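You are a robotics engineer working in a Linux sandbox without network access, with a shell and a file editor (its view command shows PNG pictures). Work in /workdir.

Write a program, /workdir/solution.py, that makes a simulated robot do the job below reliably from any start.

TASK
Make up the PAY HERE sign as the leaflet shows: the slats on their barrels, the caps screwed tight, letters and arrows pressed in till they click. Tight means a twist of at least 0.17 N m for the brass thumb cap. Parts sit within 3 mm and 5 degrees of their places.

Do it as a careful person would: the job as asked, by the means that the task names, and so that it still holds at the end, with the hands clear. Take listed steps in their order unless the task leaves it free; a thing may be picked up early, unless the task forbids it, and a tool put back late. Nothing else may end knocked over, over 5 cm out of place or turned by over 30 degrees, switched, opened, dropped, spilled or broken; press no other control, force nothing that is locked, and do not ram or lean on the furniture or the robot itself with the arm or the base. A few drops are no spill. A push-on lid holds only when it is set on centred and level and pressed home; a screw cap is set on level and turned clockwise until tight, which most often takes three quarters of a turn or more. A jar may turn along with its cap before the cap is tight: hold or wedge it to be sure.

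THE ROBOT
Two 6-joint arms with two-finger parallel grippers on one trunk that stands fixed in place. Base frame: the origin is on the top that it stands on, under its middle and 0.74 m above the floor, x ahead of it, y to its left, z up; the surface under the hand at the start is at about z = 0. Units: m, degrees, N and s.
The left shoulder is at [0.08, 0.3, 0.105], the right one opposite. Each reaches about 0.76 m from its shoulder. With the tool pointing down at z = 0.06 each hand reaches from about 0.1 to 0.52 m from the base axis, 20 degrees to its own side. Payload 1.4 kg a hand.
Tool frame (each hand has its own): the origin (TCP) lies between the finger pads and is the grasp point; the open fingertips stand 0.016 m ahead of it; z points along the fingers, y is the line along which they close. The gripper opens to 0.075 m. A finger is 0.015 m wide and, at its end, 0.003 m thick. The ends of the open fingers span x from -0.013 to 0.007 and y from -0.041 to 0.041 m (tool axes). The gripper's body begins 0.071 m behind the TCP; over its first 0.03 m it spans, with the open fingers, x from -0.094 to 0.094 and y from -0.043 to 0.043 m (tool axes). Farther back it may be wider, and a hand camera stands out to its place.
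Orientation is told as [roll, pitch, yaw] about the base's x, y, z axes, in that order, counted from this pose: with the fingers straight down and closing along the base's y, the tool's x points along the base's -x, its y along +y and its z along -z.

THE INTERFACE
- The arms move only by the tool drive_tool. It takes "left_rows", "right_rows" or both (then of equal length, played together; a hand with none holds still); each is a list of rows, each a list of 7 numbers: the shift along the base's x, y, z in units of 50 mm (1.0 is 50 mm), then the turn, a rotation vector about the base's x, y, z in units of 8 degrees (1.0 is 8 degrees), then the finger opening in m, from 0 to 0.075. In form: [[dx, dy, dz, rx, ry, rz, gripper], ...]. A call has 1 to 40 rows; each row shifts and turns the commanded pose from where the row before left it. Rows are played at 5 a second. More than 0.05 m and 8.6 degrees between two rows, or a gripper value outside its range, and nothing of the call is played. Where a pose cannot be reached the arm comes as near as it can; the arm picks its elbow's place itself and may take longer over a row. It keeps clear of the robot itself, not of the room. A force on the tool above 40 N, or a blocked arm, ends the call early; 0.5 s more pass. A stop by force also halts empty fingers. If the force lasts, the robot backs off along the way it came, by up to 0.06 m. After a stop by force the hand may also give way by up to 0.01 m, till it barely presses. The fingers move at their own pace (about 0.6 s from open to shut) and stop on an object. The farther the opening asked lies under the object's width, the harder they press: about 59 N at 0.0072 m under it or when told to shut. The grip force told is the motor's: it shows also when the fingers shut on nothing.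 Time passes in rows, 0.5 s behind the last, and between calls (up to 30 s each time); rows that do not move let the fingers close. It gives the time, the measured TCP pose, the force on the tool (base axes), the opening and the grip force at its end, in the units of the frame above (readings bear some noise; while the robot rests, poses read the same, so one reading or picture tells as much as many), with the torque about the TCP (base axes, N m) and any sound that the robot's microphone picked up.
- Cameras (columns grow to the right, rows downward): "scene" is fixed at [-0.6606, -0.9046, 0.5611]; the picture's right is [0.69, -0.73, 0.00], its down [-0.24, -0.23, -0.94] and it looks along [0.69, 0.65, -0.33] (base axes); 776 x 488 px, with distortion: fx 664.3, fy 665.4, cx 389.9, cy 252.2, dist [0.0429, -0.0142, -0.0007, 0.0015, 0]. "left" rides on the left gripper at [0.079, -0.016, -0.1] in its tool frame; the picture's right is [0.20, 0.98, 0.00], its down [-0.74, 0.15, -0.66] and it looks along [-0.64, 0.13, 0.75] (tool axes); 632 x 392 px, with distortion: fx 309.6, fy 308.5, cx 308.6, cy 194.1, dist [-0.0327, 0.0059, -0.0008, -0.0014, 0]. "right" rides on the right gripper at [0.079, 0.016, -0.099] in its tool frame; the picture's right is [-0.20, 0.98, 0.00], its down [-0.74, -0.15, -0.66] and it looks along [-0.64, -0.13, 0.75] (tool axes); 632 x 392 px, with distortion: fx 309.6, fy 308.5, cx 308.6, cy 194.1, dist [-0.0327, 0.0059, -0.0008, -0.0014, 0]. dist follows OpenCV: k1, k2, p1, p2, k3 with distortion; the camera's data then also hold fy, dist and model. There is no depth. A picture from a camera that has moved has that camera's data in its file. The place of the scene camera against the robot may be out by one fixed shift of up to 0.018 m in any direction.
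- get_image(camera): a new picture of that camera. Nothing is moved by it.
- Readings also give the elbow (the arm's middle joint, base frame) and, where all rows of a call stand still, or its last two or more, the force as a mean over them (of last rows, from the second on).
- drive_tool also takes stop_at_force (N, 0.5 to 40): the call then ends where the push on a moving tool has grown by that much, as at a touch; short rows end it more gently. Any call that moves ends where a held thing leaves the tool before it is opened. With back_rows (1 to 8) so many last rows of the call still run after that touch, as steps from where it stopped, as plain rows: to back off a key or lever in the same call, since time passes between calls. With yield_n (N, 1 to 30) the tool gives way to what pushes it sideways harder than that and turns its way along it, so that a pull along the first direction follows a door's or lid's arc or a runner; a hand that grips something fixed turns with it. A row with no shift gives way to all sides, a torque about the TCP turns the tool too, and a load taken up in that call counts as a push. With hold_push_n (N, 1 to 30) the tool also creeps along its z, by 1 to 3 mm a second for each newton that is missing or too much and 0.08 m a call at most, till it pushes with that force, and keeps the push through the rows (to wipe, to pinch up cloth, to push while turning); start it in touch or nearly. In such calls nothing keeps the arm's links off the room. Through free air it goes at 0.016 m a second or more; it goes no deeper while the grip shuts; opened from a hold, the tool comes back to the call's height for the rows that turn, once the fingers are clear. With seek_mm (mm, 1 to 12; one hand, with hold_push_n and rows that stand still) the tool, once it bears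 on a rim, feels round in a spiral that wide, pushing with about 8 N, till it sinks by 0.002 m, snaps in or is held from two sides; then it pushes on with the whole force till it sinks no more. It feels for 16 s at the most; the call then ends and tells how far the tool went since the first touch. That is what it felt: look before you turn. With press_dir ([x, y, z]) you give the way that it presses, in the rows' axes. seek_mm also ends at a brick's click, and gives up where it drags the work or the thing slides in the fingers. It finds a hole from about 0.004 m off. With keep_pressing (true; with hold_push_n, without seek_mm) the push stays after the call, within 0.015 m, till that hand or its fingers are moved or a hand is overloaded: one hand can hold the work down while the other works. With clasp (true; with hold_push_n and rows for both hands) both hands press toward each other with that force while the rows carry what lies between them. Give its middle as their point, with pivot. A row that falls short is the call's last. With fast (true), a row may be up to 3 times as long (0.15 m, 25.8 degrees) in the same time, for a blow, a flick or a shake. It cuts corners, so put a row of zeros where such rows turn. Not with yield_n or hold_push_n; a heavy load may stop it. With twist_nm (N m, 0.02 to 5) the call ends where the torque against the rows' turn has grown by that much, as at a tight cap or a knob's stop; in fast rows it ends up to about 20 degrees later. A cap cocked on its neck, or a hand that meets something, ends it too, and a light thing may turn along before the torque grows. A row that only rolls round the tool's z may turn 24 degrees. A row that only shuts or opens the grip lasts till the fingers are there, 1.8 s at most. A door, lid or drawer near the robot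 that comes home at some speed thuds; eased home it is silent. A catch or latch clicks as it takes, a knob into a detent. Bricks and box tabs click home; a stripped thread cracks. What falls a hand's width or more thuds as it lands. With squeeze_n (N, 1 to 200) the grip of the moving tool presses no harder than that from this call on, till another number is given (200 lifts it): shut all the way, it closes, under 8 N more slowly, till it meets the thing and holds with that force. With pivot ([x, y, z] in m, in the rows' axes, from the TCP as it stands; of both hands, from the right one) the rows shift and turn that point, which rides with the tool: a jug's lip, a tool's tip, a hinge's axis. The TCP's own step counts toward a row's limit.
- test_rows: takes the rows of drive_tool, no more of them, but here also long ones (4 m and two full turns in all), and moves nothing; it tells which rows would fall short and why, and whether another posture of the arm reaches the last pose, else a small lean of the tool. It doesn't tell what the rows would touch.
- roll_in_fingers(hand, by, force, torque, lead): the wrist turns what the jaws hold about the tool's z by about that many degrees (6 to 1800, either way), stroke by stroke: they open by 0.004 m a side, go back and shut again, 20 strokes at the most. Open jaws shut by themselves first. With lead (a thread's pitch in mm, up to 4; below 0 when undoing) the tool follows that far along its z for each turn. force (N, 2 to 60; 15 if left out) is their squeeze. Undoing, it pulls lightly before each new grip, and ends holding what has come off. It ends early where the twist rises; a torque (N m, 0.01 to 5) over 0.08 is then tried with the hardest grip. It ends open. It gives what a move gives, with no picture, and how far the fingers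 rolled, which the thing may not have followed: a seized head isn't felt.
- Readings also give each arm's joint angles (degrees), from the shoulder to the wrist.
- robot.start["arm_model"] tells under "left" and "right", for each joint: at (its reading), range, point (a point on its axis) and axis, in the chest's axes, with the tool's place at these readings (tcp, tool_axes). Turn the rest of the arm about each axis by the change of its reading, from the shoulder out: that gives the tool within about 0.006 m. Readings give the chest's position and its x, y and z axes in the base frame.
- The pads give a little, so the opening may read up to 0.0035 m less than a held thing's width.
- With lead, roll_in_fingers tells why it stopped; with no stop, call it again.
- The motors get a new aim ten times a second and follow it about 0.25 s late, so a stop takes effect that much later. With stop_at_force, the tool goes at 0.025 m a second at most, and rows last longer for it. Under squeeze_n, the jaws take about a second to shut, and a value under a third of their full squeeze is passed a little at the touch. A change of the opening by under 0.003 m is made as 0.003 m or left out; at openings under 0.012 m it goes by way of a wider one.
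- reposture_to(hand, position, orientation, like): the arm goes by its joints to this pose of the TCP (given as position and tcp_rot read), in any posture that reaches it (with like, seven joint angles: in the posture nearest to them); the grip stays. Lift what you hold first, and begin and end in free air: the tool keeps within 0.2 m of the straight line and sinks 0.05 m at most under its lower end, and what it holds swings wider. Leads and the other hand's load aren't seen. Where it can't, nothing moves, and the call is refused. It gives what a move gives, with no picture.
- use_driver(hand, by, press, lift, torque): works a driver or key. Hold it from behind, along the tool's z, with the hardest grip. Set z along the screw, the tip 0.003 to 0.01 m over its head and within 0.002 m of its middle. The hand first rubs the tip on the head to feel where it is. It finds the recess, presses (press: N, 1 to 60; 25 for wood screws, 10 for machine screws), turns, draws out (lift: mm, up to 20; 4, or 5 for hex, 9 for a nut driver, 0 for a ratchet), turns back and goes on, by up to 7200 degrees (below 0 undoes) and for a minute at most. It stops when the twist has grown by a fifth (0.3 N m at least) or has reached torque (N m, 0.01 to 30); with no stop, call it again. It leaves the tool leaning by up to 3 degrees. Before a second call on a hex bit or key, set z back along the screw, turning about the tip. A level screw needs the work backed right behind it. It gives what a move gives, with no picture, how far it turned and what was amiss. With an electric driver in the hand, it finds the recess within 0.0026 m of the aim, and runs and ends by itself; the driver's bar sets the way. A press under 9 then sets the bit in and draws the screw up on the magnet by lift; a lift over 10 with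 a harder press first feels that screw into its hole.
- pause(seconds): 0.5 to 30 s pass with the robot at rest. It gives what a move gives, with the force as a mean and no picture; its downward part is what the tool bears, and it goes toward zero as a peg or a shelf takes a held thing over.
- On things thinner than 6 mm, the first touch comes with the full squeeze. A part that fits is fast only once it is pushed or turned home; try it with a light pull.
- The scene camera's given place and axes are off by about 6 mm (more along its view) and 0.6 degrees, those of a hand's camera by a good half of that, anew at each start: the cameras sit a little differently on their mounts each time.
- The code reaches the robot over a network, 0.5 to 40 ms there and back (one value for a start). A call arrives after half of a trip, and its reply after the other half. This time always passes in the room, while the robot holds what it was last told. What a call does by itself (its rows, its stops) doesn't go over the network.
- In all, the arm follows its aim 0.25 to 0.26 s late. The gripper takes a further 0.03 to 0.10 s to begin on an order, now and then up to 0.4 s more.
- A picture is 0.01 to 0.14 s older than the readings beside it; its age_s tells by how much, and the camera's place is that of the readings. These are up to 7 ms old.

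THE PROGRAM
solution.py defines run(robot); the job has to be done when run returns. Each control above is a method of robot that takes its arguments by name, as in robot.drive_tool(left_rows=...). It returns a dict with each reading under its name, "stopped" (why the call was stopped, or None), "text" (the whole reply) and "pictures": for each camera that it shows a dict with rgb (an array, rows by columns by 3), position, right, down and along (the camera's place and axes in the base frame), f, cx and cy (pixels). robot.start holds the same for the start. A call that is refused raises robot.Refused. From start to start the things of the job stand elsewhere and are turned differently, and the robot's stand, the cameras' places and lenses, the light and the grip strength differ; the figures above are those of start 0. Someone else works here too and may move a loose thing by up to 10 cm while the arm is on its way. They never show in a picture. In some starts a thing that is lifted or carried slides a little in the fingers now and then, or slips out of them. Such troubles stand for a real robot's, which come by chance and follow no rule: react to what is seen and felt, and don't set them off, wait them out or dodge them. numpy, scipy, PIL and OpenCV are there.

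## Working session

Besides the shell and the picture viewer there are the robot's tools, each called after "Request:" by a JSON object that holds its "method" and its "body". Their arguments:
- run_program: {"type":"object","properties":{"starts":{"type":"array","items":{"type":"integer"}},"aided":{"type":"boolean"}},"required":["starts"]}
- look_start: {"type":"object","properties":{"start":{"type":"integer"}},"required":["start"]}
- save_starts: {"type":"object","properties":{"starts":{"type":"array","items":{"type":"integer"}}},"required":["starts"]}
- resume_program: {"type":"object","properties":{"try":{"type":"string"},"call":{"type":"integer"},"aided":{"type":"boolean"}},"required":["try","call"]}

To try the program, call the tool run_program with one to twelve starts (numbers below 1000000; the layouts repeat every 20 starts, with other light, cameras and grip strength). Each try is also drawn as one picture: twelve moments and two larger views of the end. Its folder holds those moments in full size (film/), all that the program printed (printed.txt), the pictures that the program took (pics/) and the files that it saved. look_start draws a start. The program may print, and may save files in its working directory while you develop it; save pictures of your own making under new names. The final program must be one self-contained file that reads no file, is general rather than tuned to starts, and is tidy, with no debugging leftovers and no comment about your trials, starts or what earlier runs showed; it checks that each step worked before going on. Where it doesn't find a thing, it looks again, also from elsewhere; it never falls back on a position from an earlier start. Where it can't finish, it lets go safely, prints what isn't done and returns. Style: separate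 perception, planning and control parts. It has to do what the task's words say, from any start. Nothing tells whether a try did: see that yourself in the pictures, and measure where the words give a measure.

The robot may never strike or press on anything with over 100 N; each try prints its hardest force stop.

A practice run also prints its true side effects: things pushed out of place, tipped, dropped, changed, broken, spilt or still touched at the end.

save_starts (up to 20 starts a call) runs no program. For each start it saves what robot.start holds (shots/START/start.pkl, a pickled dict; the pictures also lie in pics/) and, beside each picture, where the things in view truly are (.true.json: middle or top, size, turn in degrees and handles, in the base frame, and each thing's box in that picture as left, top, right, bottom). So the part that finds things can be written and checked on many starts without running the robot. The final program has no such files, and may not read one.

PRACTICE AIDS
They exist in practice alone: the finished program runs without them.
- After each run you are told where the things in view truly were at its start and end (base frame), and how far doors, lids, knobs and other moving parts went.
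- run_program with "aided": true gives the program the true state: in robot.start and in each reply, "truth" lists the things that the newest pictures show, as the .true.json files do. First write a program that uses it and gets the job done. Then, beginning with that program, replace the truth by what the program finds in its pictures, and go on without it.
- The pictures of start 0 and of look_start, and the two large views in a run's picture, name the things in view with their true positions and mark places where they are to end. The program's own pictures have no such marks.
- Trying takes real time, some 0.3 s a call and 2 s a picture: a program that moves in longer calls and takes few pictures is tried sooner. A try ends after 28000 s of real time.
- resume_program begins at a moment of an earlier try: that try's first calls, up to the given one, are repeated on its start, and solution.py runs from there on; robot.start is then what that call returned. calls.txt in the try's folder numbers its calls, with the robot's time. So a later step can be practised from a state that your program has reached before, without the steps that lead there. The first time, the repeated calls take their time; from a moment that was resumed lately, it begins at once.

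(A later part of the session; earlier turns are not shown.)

View /workdir/tmp/a.png

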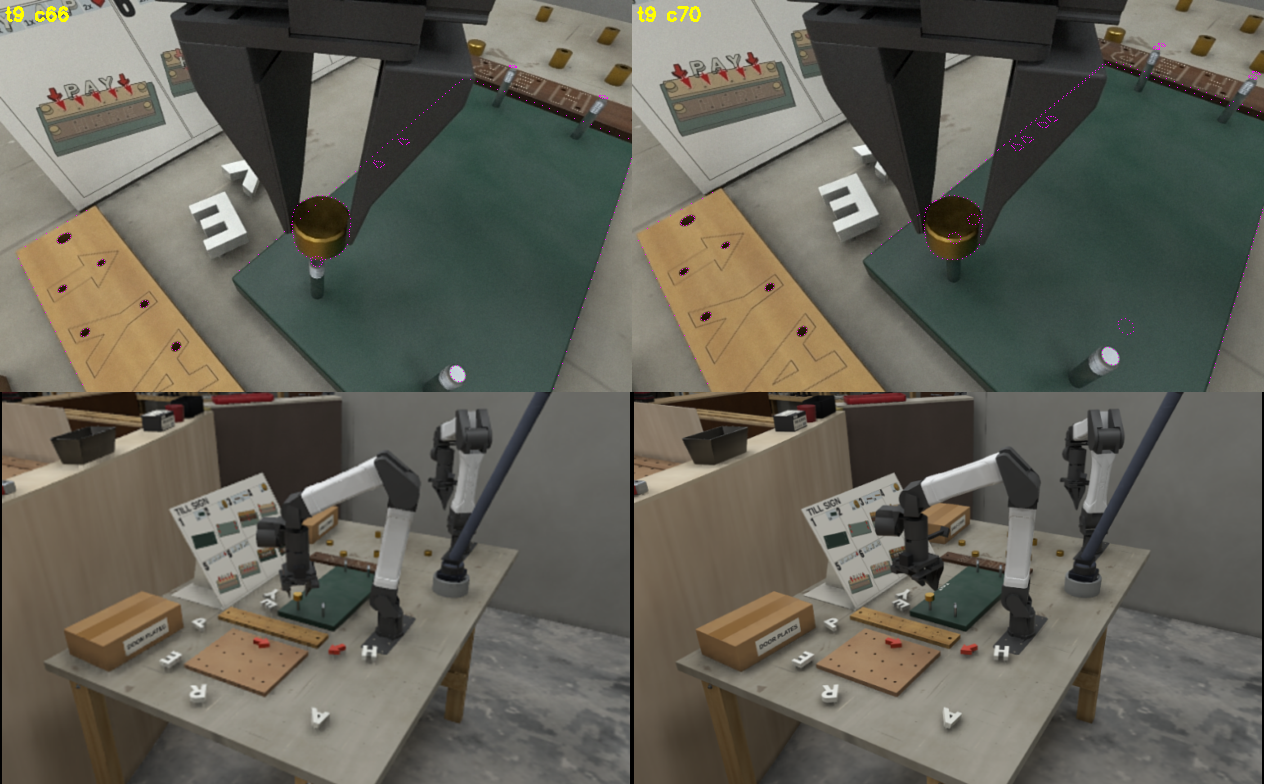

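```bash
cd /workdir && wc -l src/*.py dev/*.py && cat src/0*.py src/10_geometry.py src/20_parts.py
```

```text
   148 src/10_geometry.py
    88 src/20_parts.py
    79 src/30_arm.py
   345 src/40_tracking.py
   120 src/45_estimator.py
   294 src/50_finding.py
   210 src/55_world.py
   274 src/60_planning.py
   102 src/70_arms.py
   142 src/80_skills.py
     3 dev/b2.py
    13 dev/b3.py
    69 dev/ba.py
    42 dev/batch.py
    21 dev/exp1.py
    56 dev/exp2.py
    77 dev/exp3.py
     3 dev/exp4.py
    12 dev/exp_survey.py
    60 dev/fingerfit.py
    91 dev/kin.py
    34 dev/modelfit.py
    25 dev/ortho.py
    24 dev/rec.py
    58 dev/sfm.py
    13 dev/show.py
    36 dev/showc.py
  1845 dev/sol.py
    28 dev/t1.py
    22 dev/t10.py
    18 dev/t11.py
    30 dev/t12.py
     8 dev/t13.py
    35 dev/t14.py
    19 dev/t15.py
    35 dev/t16.py
    36 dev/t17.py
    17 dev/t18.py
    13 dev/t19.py
    32 dev/t2.py
     8 dev/t3.py
    14 dev/t4.py
    13 dev/t5.py
    21 dev/t6.py
    13 dev/t7.py
    12 dev/t8.py
    18 dev/t9.py
    23 dev/tail_log.py
    20 dev/tail_rec.py
    40 dev/util.py
  4759 total
import functools
import itertools
from dataclasses import dataclass, replace

import cv2
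import numpy as np
from scipy.spatial import cKDTree
from scipy.spatial.transform import Rotation

# =====================================================================
# Geometry
# =====================================================================

MM = 0.001
DEG = np.pi / 180
DOWN = np.diag([-1.0, 1.0, -1.0])   # tool axes with the fingers straight down


def about(axis, angle):
    """The rotation about the x, y or z axis (0, 1 or 2), for an angle or an array of them."""
    i, j = (axis + 1) % 3, (axis + 2) % 3
    R = np.zeros(np.shape(angle) + (3, 3))
    R[..., axis, axis] = 1
    R[..., i, i] = R[..., j, j] = np.cos(angle)
    R[..., j, i] = np.sin(angle)
    R[..., i, j] = -R[..., j, i]
    return R


rx, ry, rz = (functools.partial(about, axis) for axis in range(3))


def pose(rotation=None, position=(0, 0, 0)):
    rotation = np.eye(3) if rotation is None else rotation
    T = np.zeros(rotation.shape[:-2] + (4, 4))
    T[..., :3, :3], T[..., :3, 3], T[..., 3, 3] = rotation, position, 1
    return T


def flat(x, y, z, yaw=0.0):
    return pose(rz(yaw), (x, y, z))


def inv(T):
    return pose(T[:3, :3].T, -T[:3, :3].T @ T[:3, 3])


def apply(T, points):
    """Points carried by a pose; with an array of poses, one cloud for each."""
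    shift = T[:3, 3] if T.ndim == 2 else T[..., None, :3, 3]
    return np.asarray(points) @ np.swapaxes(T[..., :3, :3], -1, -2) + shift


def moved(T, shift):
    return pose(T[..., :3, :3], T[..., :3, 3] + shift)


def raised(T, height):
    return moved(T, (0, 0, height))


def turn(vector):
    return cv2.Rodrigues(np.asarray(vector, float))[0]


def turn_vector(rotation):
    return Rotation.from_matrix(rotation).as_rotvec()


def step(v):
    """The pose change for a 6-vector of shift and rotation."""
    return pose(turn(v[3:]), v[:3])


def difference(A, B):
    """The 6-vector that leads from pose A to pose B, in A's axes."""
    T = inv(A) @ B
    return np.r_[T[:3, 3], turn_vector(T[:3, :3])]


def blend(A, B, share):
    return A @ step(difference(A, B) * share)


def skew(v):
    return np.array([[0, -v[2], v[1]], [v[2], 0, -v[0]], [-v[1], v[0], 0]])


def adjoint(T):
    """Carries a small pose change from T's own axes to those T is given in."""
    A = np.zeros((6, 6))
    A[:3, :3] = A[3:, 3:] = T[:3, :3]
    A[:3, 3:] = skew(T[:3, 3]) @ T[:3, :3]
    return A


def norm(v):
    return np.linalg.norm(v, axis=-1)


def wrap(angle):
    return (angle + np.pi) % (2 * np.pi) - np.pi


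def yaw_of(T):
    return np.arctan2(T[1, 0] - T[0, 1], T[0, 0] + T[1, 1])


def tilt_of(T):
    return np.arccos(np.clip(T[2, 2], -1, 1))


def gap(A, B):
    """The level distance between two poses."""
    return float(np.hypot(*(A[:2, 3] - B[:2, 3])))


def to_line(points, start, end):
    """The distance of points from a stretch of line."""
    way, offset = np.subtract(end, start), points - start
    share = np.clip(np.sum(offset * way, axis=-1) / np.sum(way * way, axis=-1), 0, 1)
    return norm(offset - share[..., None] * way)


def to_box(points, middle, half):
    """The distance of points from an upright box; negative inside."""
    beyond = np.abs(points - middle) - half
    return norm(np.maximum(beyond, 0)) + np.minimum(beyond.max(axis=-1), 0)


def spread(shift, height, tilt, yaw):
    """Standard deviations of a pose, from millimetres and degrees."""
    return np.array([shift * MM, shift * MM, height * MM, tilt * DEG, tilt * DEG, yaw * DEG])


def circle(radius, count, centre=(0, 0)):
    a = np.arange(count) * 2 * np.pi / count
    return np.c_[np.cos(a), np.sin(a)] * radius + centre


def rectangle(length, width):
    return np.array([(-1, -1), (1, -1), (1, 1), (-1, 1)]) * (length / 2, width / 2)


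def at_height(points, z):
    return np.c_[points, np.full(len(points), z)]


# =====================================================================
# The parts and the plan of the sign (the leaflet)
#
# Every part has its origin in the middle of its top face, with x to the
# right and y to the top of the finished sign.
# =====================================================================

PLATE_SIZE = (0.330, 0.170, 0.018)
SLAT_SIZE = (0.300, 0.056, 0.012)
STUD_X, STUD_Y, STUD_LENGTH, STUD_RADIUS = 0.136, 0.038, 0.040, 0.0038
BARREL_RADIUS, BARREL_HEIGHT, BORE_RADIUS = 0.010, 0.020, 0.0044
CAP_RADIUS, CAP_HEIGHT = 0.0125, 0.0145
LETTER_BODY, PEG_LENGTH, PEG_HOLE_RADIUS, END_HOLE_RADIUS = 0.012, 0.008, 0.0023, 0.0043
PEGBOARD_HEIGHT, BOX_HEIGHT, LEAFLET_WIDTH, LEAFLET_LEAN = 0.012, 0.07, 0.42, 15 * DEG
LETTER_PITCH, LETTER_ROUNDING = 0.048, 0.0005
SLAT_TOP = BARREL_HEIGHT + SLAT_SIZE[2]   # above the plate
ROWS = {"oak": ("arrow", "P", "A", "Y", "arrow"), "walnut": ("H", "E", "R", "E")}
ROW_Y = {"oak": STUD_Y, "walnut": -STUD_Y}
STUDS = [(x, y) for y in (STUD_Y, -STUD_Y) for x in (-STUD_X, STUD_X)]

# Outlines in mm, anticlockwise round the material; then the two pegs.
OUTLINES = {
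    "arrow": [[(0, -22), (17.1, -1.4), (6.2, -1.4), (6.2, 22), (-6.2, 22), (-6.2, -1.4), (-17.1, -1.4)]],
    "P": [[(-16, -22), (-5.6, -22), (-5.6, -5.3), (2, -5.3), (7.3, -4.4), (11.9, -1.6), (15, 3), (16, 8.4),
           (15, 13.7), (11.9, 18.3), (7.3, 21.1), (2, 22), (-16, 22)],
          [(-5.6, 3.7), (-5.6, 13), (2, 13), (5.3, 11.7), (6.6, 8.4), (5.3, 5), (2, 3.7)]],
    "A": [[(-19.2, -22), (-8.4, -22), (-6, -13.3), (6, -13.3), (8.4, -22), (19.2, -22), (5.8, 22), (-5.8, 22)],
          [(-3.5, -5.3), (0, 6.1), (3.5, -5.3)]],
    "Y": [[(-5.15, -22), (5.15, -22), (5.15, -3.1), (18.55, 22), (7.4, 22), (0, 8.9), (-7.4, 22), (-18.55, 22),
           (-5.15, -3.1)]],
    "H": [[(-16.3, -22), (-5.9, -22), (-5.9, -4.5), (5.9, -4.5), (5.9, -22), (16.3, -22), (16.3, 22), (5.9, 22),
           (5.9, 4.5), (-5.9, 4.5), (-5.9, 22), (-16.3, 22)]],
    "E": [[(-14.4, -22), (14.4, -22), (14.4, -13), (-4, -13), (-4, -4.5), (11.4, -4.5), (11.4, 4.5), (-4, 4.5),
           (-4, 13), (14.4, 13), (14.4, 22), (-14.4, 22)]],
    "R": [[(-16.8, -22), (-6.4, -22), (-6.4, -5), (-2.6, -5), (5.4, -22), (16.8, -22), (7.7, -3.3), (11.6, -0.8),
           (14.4, 3.3), (15.4, 8.5), (14.4, 13.7), (11.3, 18.3), (6.7, 21.1), (1.4, 22), (-16.8, 22)],
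          [(-6.4, 4), (-6.4, 13), (1.4, 13), (4.7, 11.7), (6, 8.5), (4.7, 5.3), (1.4, 4)]],
}
PEGS = {
    "arrow": [(0, 15), (0, -10)], "P": [(1.1, 17.5), (-10.9, -16)], "A": [(0, 14), (12, -16)],
    "Y": [(9.6, 16), (0, -16)], "H": [(-11, 15), (11, -15)], "E": [(6.8, 17.5), (-9.2, -16)],
    "R": [(-11.5, 16), (8.7, -16.4)],
}
OUTLINES = {kind: [np.array(ring) * MM for ring in rings] for kind, rings in OUTLINES.items()}
PEGS = {kind: np.array(pegs) * MM for kind, pegs in PEGS.items()}
LETTERS = tuple(OUTLINES)
BRASS = ("barrel", "cap")
SLATS = tuple(ROWS)
LEAN = {"A": 15 * DEG, "Y": 16 * DEG}   # these two tip over their pegs on a bare top
HEIGHT = {"plate": PLATE_SIZE[2], "barrel": BARREL_HEIGHT, "cap": CAP_HEIGHT,
          **dict.fromkeys(SLATS, SLAT_SIZE[2]), **dict.fromkeys(LETTERS, LETTER_BODY + PEG_LENGTH)}
NEEDED = {"barrel": 4, "cap": 4, "oak": 1, "walnut": 1,
          **{kind: sum(row.count(kind) for row in ROWS.values()) for kind in LETTERS}}


def letter_x(slat, index):
    return (index - (len(ROWS[slat]) - 1) / 2) * LETTER_PITCH


def peg_holes(slat):
    return np.vstack([PEGS[kind] + (letter_x(slat, i), 0) for i, kind in enumerate(ROWS[slat])])


def footprint(kind):
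    if kind in LETTERS:
        return OUTLINES[kind][0]
    if kind in BRASS:
        return circle(BARREL_RADIUS if kind == "barrel" else CAP_RADIUS, 16)
    return rectangle(*(PLATE_SIZE if kind == "plate" else SLAT_SIZE)[:2])


def corners(kind):
    """Points whose hull holds the part's body."""
    depth = LETTER_BODY if kind in LETTERS else HEIGHT[kind]
    return np.vstack([at_height(footprint(kind), 0), at_height(footprint(kind), -depth)])


def resting(kind, x, y, yaw, floor=0.0):
    """The pose in which a part comes to rest on a level top."""
    T = flat(x, y, floor + HEIGHT[kind], yaw)
    if kind not in LEAN:
        return T
    high, low = at_height(PEGS[kind], -HEIGHT[kind])
    axis = (low - high) / norm(low - high)
    hinge = pose(None, high + np.cross(axis, (0, 0, 1)) * 0.002)
    return T @ hinge @ pose(turn(axis * LEAN[kind])) @ inv(hinge)

cat: 'src/0*.py': No such file or directory
```

```bash
cd /workdir && cat src/30_arm.py src/70_arms.py src/80_skills.py
```

```text
# =====================================================================
# The robot's model
# =====================================================================

SIDE = {"left": 1, "right": -1}
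HANDS = tuple(SIDE)
OTHER = {"left": "right", "right": "left"}
BASE = {hand: np.array([0.06, 0.3 * side, 0.105]) for hand, side in SIDE.items()}
SHOULDER_OUT, UPPER_ARM, FOREARM, WRIST_LINK, ELBOW_BEND = 0.02, 0.26403, 0.25225, 0.074, 13.76 * DEG
TOOL = pose(np.array([[0, 0, 1], [0, 1, 0], [-1, 0, 0]]), (0.1663, 0, -0.044))
JOINT_LOW = np.array([-145, -88, 12, -88, -88, -118]) * DEG
JOINT_HIGH = np.array([145, 118, 175, 88, 88, 118]) * DEG
MAX_OPENING = 0.075
FINGERTIP = 0.016
CAMERA_MOUNT = {
    hand: pose(Rotation.from_matrix(np.array([[0.2030 * s, 0.9792, 0], [-0.7387, 0.1531 * s, -0.6564],
                                              [-0.6427, 0.1333 * s, 0.7544]]).T).as_matrix(),
               (0.079, -0.0164 * s, -0.099))
    for hand, s in SIDE.items()}

# The edges of the finger on the +y side, from its tip up, with y counted from its pad.
FINGER_OUTER = np.array([(6.5, 2.0, 15.8), (7.4, 6.45, -13.0), (7.9, 22.4, -52.6), (7.9, 23.5, -66)]) * MM
FINGER_FRONT = np.array([(5.2, -0.3, 15.1), (4.4, 0.1, -5.6), (5.1, 3.3, -62.1)]) * MM
FINGER_BACK = np.array([(-5.6, 0, 15.7), (-16.5, -0.2, 3.0), (-63.5, 2.7, -50.6)]) * MM


def joint_frames(hand, q):
    """The frames of the six joints and, last, the tool's; q may be an array of readings."""
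    q = np.moveaxis(q, -1, 0)
    links = (pose(rz(q[0]), BASE[hand]), pose(ry(q[1] - np.pi / 2), (SHOULDER_OUT, 0, 0)),
             pose(ry(q[2] - ELBOW_BEND), (UPPER_ARM, 0, 0)), pose(ry(q[3] + ELBOW_BEND), (FOREARM, 0, 0)),
             pose(rz(q[4]), (WRIST_LINK, 0, 0)), pose(rx(q[5])), TOOL)
    return list(itertools.accumulate(links, np.matmul))


def forward(hand, q):
    return joint_frames(hand, q)[-1]


def inverse(hand, T):
    """The joint angles for a tool pose or an array of them; NaN beyond the arm's length."""
    flange = T @ inv(TOOL)
    x, y, z = np.moveaxis(flange[..., :3, 3] - BASE[hand], -1, 0)
    swing = np.arctan2(y, x)
    c, s = np.cos(swing)[..., None], np.sin(swing)[..., None]
    out, across = c * flange[..., 0, :3] + s * flange[..., 1, :3], c * flange[..., 1, :3] - s * flange[..., 0, :3]
    sway = np.arcsin(np.clip(across[..., 0], -1, 1))
    pitch = np.arctan2(-flange[..., 2, 0], out[..., 0])
    roll = np.arctan2(-across[..., 2], across[..., 1])
    r, z = np.hypot(x, y) - SHOULDER_OUT - WRIST_LINK * np.cos(pitch), z + WRIST_LINK * np.sin(pitch)
    cosine = (r * r + z * z - UPPER_ARM ** 2 - FOREARM ** 2) / (2 * UPPER_ARM * FOREARM)
    elbow = np.arccos(np.where(np.abs(cosine) <= 1, cosine, np.nan))
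    rise = np.arctan2(z, r) + np.arctan2(FOREARM * np.sin(elbow), UPPER_ARM + FOREARM * cosine)
    return np.stack([swing, np.pi / 2 - rise, elbow + ELBOW_BEND, pitch + rise - elbow - ELBOW_BEND, sway, roll], -1)


def body_room(hand, q, opening, load=()):
    """How much nearer the hand and the points of its load may come to the robot's own body."""
    frames = joint_frames(hand, q)
    y = opening / 2
    balls = np.array([(0, side * (y + 0.003), -0.002, 0) for side in (-1, 1)]
                     + [(-0.042, side * (y + 0.006), -0.03, 0) for side in (-1, 1)]
                     + [(x, side * 0.046, -0.065, 0) for x in (-0.088, -0.04, 0.007) for side in (-1, 0, 1)]
                     + [(0.075, -0.018 * SIDE[hand], -0.144, 0.019), (-0.044, 0, -0.166, 0.035)]
                     + [(*point, -0.004) for point in load])
    points = np.concatenate([apply(frames[-1], balls[:, :3]), frames[3][..., None, :3, 3]], axis=-2)
    shoulder, elbow = (frame[..., None, :3, 3] for frame in frames[1:3])
    other = BASE[OTHER[hand]]
    room = [to_box(points, base * (1, 1, 0), (0.012, 0.087, 0.046)) - 0.033 for base in BASE.values()]
    room += [norm(points - shoulder - (0, 0, 0.021)) - 0.048, to_line(points, shoulder, elbow) - 0.055,
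             to_line(points, other, other + (0, 0, UPPER_ARM)) - 0.063,
             to_line(points, (-0.003, 0, 0.05), (-0.217, 0, 0.55)) - 0.053, to_box(points, 0, (0.053, 0.053, 0.062))]
    return np.min(np.min(room, axis=0) - np.r_[balls[:, 3], 0.076], axis=-1)


def finger_points(points, side, opening):
    return (np.asarray(points) + (0, opening / 2, 0)) * (1, side, 1)


# =====================================================================
# Control: moving an arm
# =====================================================================

ROW_SHIFT, ROW_TURN = 0.05, 8 * DEG


class Arm:
    """One arm. Poses given to it and told by it are true ones, as the estimator has them."""

    def __init__(self, robot, hand, estimator):
        self.robot, self.hand, self.estimator = robot, hand, estimator
        self.lag, self.q = 0.0, None
        self.note(robot.start)
        self.asked_opening = min(self.opening, MAX_OPENING)

    def note(self, reply):
        roll, pitch, yaw = np.array(reply[f"{self.hand}_tcp_rot"]) * DEG
        self.read = pose(rz(yaw) @ ry(pitch) @ rx(roll) @ DOWN, reply[f"{self.hand}_position"])
        self.opening = reply[f"{self.hand}_width"]
        self.force = np.array(reply[f"{self.hand}_ft_force"])
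        self.moment = np.array(reply[f"{self.hand}_moment"])
        self.follow(inverse(self.hand, self.read))
        return reply

    def follow(self, q):
        """Keeps track of the side of its play that the base joint is on."""
        if self.q is not None:
            self.lag = float(np.clip(self.lag + (q[0] - self.q[0]) / USUAL_PLAY, -1, 1))
        self.q = q

    @property
    def pose(self):
        return self.estimator.tool(self.hand, self.q, self.lag)

    def picture(self):
        view = View(self.hand, self.robot.get_image(camera=self.hand)["pictures"][self.hand], self.opening, self.lag)
        self.q = view.q
        return view

    def drive(self, path, opening=None, hold=0, **options):
        """Plays a list of poses, given as they will read."""
        if opening is not None:
            self.asked_opening = float(np.clip(opening, 0, MAX_OPENING))
        rows, last = [], self.read
        for T in path:
            shift, rotation = T[:3, 3] - last[:3, 3], turn_vector(T[:3, :3] @ last[:3, :3].T)
            count = int(max(norm(shift) / ROW_SHIFT, norm(rotation) / ROW_TURN) * 1.02) + 1
            rows += [[*map(float, np.r_[shift / ROW_SHIFT, rotation / ROW_TURN] / count), self.asked_opening]] * count
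            last = T
        rows += [[0, 0, 0, 0, 0, 0, self.asked_opening]] * hold
        for first in range(0, len(rows), 40):
            reply = self.note(self.robot.drive_tool(**{f"{self.hand}_rows": rows[first:first + 40]}, **options))
            if reply["stopped"]:
                break
        return reply

    def swing(self, *goals, opening=None, pace=0.04):
        """Goes through joint readings, each leg a straight line in the joints' space."""
        path, start = [], self.q
        for goal in goals:
            probes = [forward(self.hand, q) for q in np.linspace(start, goal, 9)]
            steps = np.array([difference(a, b) for a, b in zip(probes, probes[1:])])
            count = int(8 * max(norm(steps[:, :3]).max() / pace, norm(steps[:, 3:]).max() / ROW_TURN * 1.05)) + 1
            path += [forward(self.hand, q) for q in np.linspace(start, goal, count + 1)[1:]]
            start = goal
        return self.drive(path, opening, hold=1)

    def reading_for(self, T):
        """The pose that the tool will read when it truly has the pose T, as far as the joints allow."""
        q = self.estimator.joints(self.hand, T, self.lag)
        if not np.all(np.isfinite(q)):
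            return self.read
        lag = np.clip(self.lag + (q[0] - self.q[0]) / (2 * USUAL_PLAY), -1, 1)
        q = self.estimator.joints(self.hand, T, lag)
        return forward(self.hand, np.clip(q, JOINT_LOW, JOINT_HIGH))

    def go(self, *goals, pace=0.015, opening=None, hold=1, **options):
        """Goes through these poses in straight lines, by at most pace a row."""
        path, start = [], self.pose
        for goal in goals:
            way = difference(start, goal)
            count = int(max(norm(way[:3]) / pace, norm(way[3:]) / (6 * DEG))) + 1
            path += [self.reading_for(blend(start, goal, k / count)) for k in range(1, count + 1)]
            start = goal
        return self.drive(path, opening, hold, **options)

    def settle(self, T, within=0.0008, tries=3):
        for _ in range(tries):
            miss = difference(self.pose, T)
            if norm(miss[:3]) < within and norm(miss[3:]) < 1.0 * DEG:
                break
            self.go(T)

    def press(self, force, rows=3, **options):
        """Creeps straight down till the tool pushes with this force."""
        return self.drive([], hold=rows, hold_push_n=force, press_dir=[0, 0, -1], **options)

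    def grip(self, opening, **options):
        return self.drive([], opening, hold=1, **options)


# =====================================================================
# Control: taking, carrying and fitting parts
# =====================================================================

class Setback(Exception):
    """A step did not work; the bench has to be looked at again."""


@dataclass(eq=False)
class Hold:
    """A part in the fingers."""
    arm: Arm
    part: Part
    grasp: Grasp
    inside: np.ndarray   # the part in the tool's axes
    taken: np.ndarray    # the same, as it was when the fingers shut

    @property
    def pose(self):
        return self.arm.pose @ self.inside

    def tool_for(self, T):
        return T @ inv(self.inside)


class Worker:
    def __init__(self, robot):
        self.robot = robot
        self.world = World()
        self.planner = Planner(self.world)
        self.arms = {hand: Arm(robot, hand, self.world.estimator) for hand in HANDS}

    # ----- looking and travelling

    def survey(self):
        views = []
        for hand, arm in self.arms.items():
            arm.swing(mirrored(hand, PARKED), opening=0)
        for hand, arm in self.arms.items():
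            for q in SURVEY:
                arm.swing(mirrored(hand, q))
                views.append(arm.picture())
            arm.swing(mirrored(hand, PARKED))
        self.world.set_out(views)

    def look(self, arm, hold=None):
        view = arm.picture()
        self.world.take_in(view, [hold] if hold else [])
        return view

    def park(self, arm):
        if norm(arm.q - mirrored(arm.hand, PARKED)) > 5 * DEG:
            self.travel(arm, mirrored(arm.hand, PARKED))

    def travel(self, arm, goal, hold=None, opening=None):
        """Goes through free air to a pose or to joint readings."""
        q = goal if goal.ndim == 1 else inverse(arm.hand, arm.reading_for(goal))
        points = gripper_points(arm.hand, round(max(arm.opening, opening or 0), 2))
        if hold:
            points = np.vstack([points, apply(hold.inside, skin(hold.part.kind))])
        obstacles = Obstacles(self.world.heights())
        reply = arm.swing(*self.planner.route(arm.hand, arm.q, q, points, obstacles), opening=opening)
        if reply["stopped"]:
            log('travel stopped', reply["stopped"])  #D
            raise Setback("the way was blocked")

    # ----- taking

    def relocate(self, arm, part):
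        """Measures the part anew from where the hand is."""
        view = self.look(arm)
        if part.kind in SLATS:
            if part.kind in self.world.lost and not self.world.find_slat(view, part.kind):
                raise Setback(f"the {part.kind} slat is not where it was")
            part.pose = self.world.estimator.poses[part.kind]
            return
        T, fit = measure(view, part.kind, part.pose, view.cover(self.world.bodies(without=part)), 0.005)
        log('relocate', part.kind, 'q', quality(fit), fit and (round(fit.found, 2), round(fit.shown, 2), round(fit.strain)), mm(difference(part.pose, T)))  #D
        if fit is None or fit.found < 0.6:
            raise Setback(f"the {part.kind} is not where it was")
        part.pose = T @ pose(rz(yaw_of(part.pose) - yaw_of(T))) if part.kind in BRASS else T

    def take(self, arm, part, grasp):
        self.park(self.arms[OTHER[arm.hand]])
        self.travel(arm, self.planner.reachable_above(arm.hand, part.pose @ grasp.offset, 0.05), opening=grasp.opening)
        self.relocate(arm, part)
        arm.go(raised(part.pose @ grasp.offset, 0.018))
        self.relocate(arm, part)
        goal = part.pose @ grasp.offset
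        arm.settle(raised(goal, 0.016))
        arm.go(goal, pace=0.006)
        log('at grasp', mm(difference(goal, arm.pose)), 'F', arm.force)  #D
        arm.settle(goal, tries=2)
        if norm(difference(goal, arm.pose)[:3]) > 0.004:
            raise Setback(f"the fingers did not get round the {part.kind}")
        inside = inv(arm.pose) @ part.pose
        reply = arm.grip(0)
        log('gripped', arm.opening * 1000, 'of', grasp.width * 1000, reply[arm.hand + '_grasp_force'], mm(difference(goal, arm.pose)), 'F', arm.force)  #D
        if abs(arm.opening + 0.001 - grasp.width) > 0.004:
            raise Setback(f"the {part.kind} is not in the fingers")
        planned = inv(grasp.offset)
        inside = moved(planned, (inside[:3, 3] - planned[:3, 3]) * (1, 0, 1))
        hold = Hold(arm, part, grasp, inside, inside)
        self.world.lift(part)
        arm.go(raised(arm.pose, 0.022), pace=0.008)
        self.feel(hold, self.look(arm, hold), first=True)
        return hold

    def feel(self, hold, view, first=False):
        """Measures how the part sits in the fingers."""
        kind = hold.part.kind
        edges_from = functools.partial(outline_edges, kind)
        cover = view.cover(grow=2)
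        pads = adjoint(inv(hold.taken) @ pose(None, (0, 0, 0.011)))
        sigma = np.array([1.0 * MM, 0.4 * MM, 0.6 * MM, 0.6 * DEG, (1.5 if kind in SLATS + tuple(LEAN) else 0.7) * DEG, 0.8 * DEG])
        expected = inv(view.mount) @ hold.inside
        fit = fit_edges(view, edges_from, expected, pads @ np.diag(sigma ** 2) @ pads.T, cover, (6, 4, 3, 2, 1.5),
                        inv(view.mount) @ hold.taken)
        if fit is None or fit.found < 0.5:
            log('feel failed', fit and fit.found, hold.arm.opening * 1000)  #D
            raise Setback(f"the {kind} does not sit in the fingers as it should")
        inside = view.mount @ fit.X
        log('feel', kind, (round(fit.found, 2), round(fit.shown, 2), round(fit.strain)), mm(difference(pose(None, hold.inside[:3, 3]), inside @ pose(hold.inside[:3, :3].T))), 'w', hold.arm.opening * 1000)  #D
        log_fit(view, kind, fit.X)  #D
        hold.inside = inside

    # ----- fitting

    def aim(self, hold, seat_of, height):
        """Brings the part over its seat, by what the camera shows."""
        arm = hold.arm
        for _ in range(3):
            self.feel(hold, self.look(arm, hold))
            goal = raised(seat_of(), height)
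            miss = difference(goal, hold.pose)
            log('aim', mm(miss), 'lag', arm.lag, 'lost', self.world.lost)  #D
            if norm(miss[:2]) < 0.001 and abs(miss[2]) < 0.003 and norm(miss[3:]) < 1 * DEG:
                break
            arm.go(hold.tool_for(goal))
            arm.settle(hold.tool_for(goal), 0.0007, 2)
```

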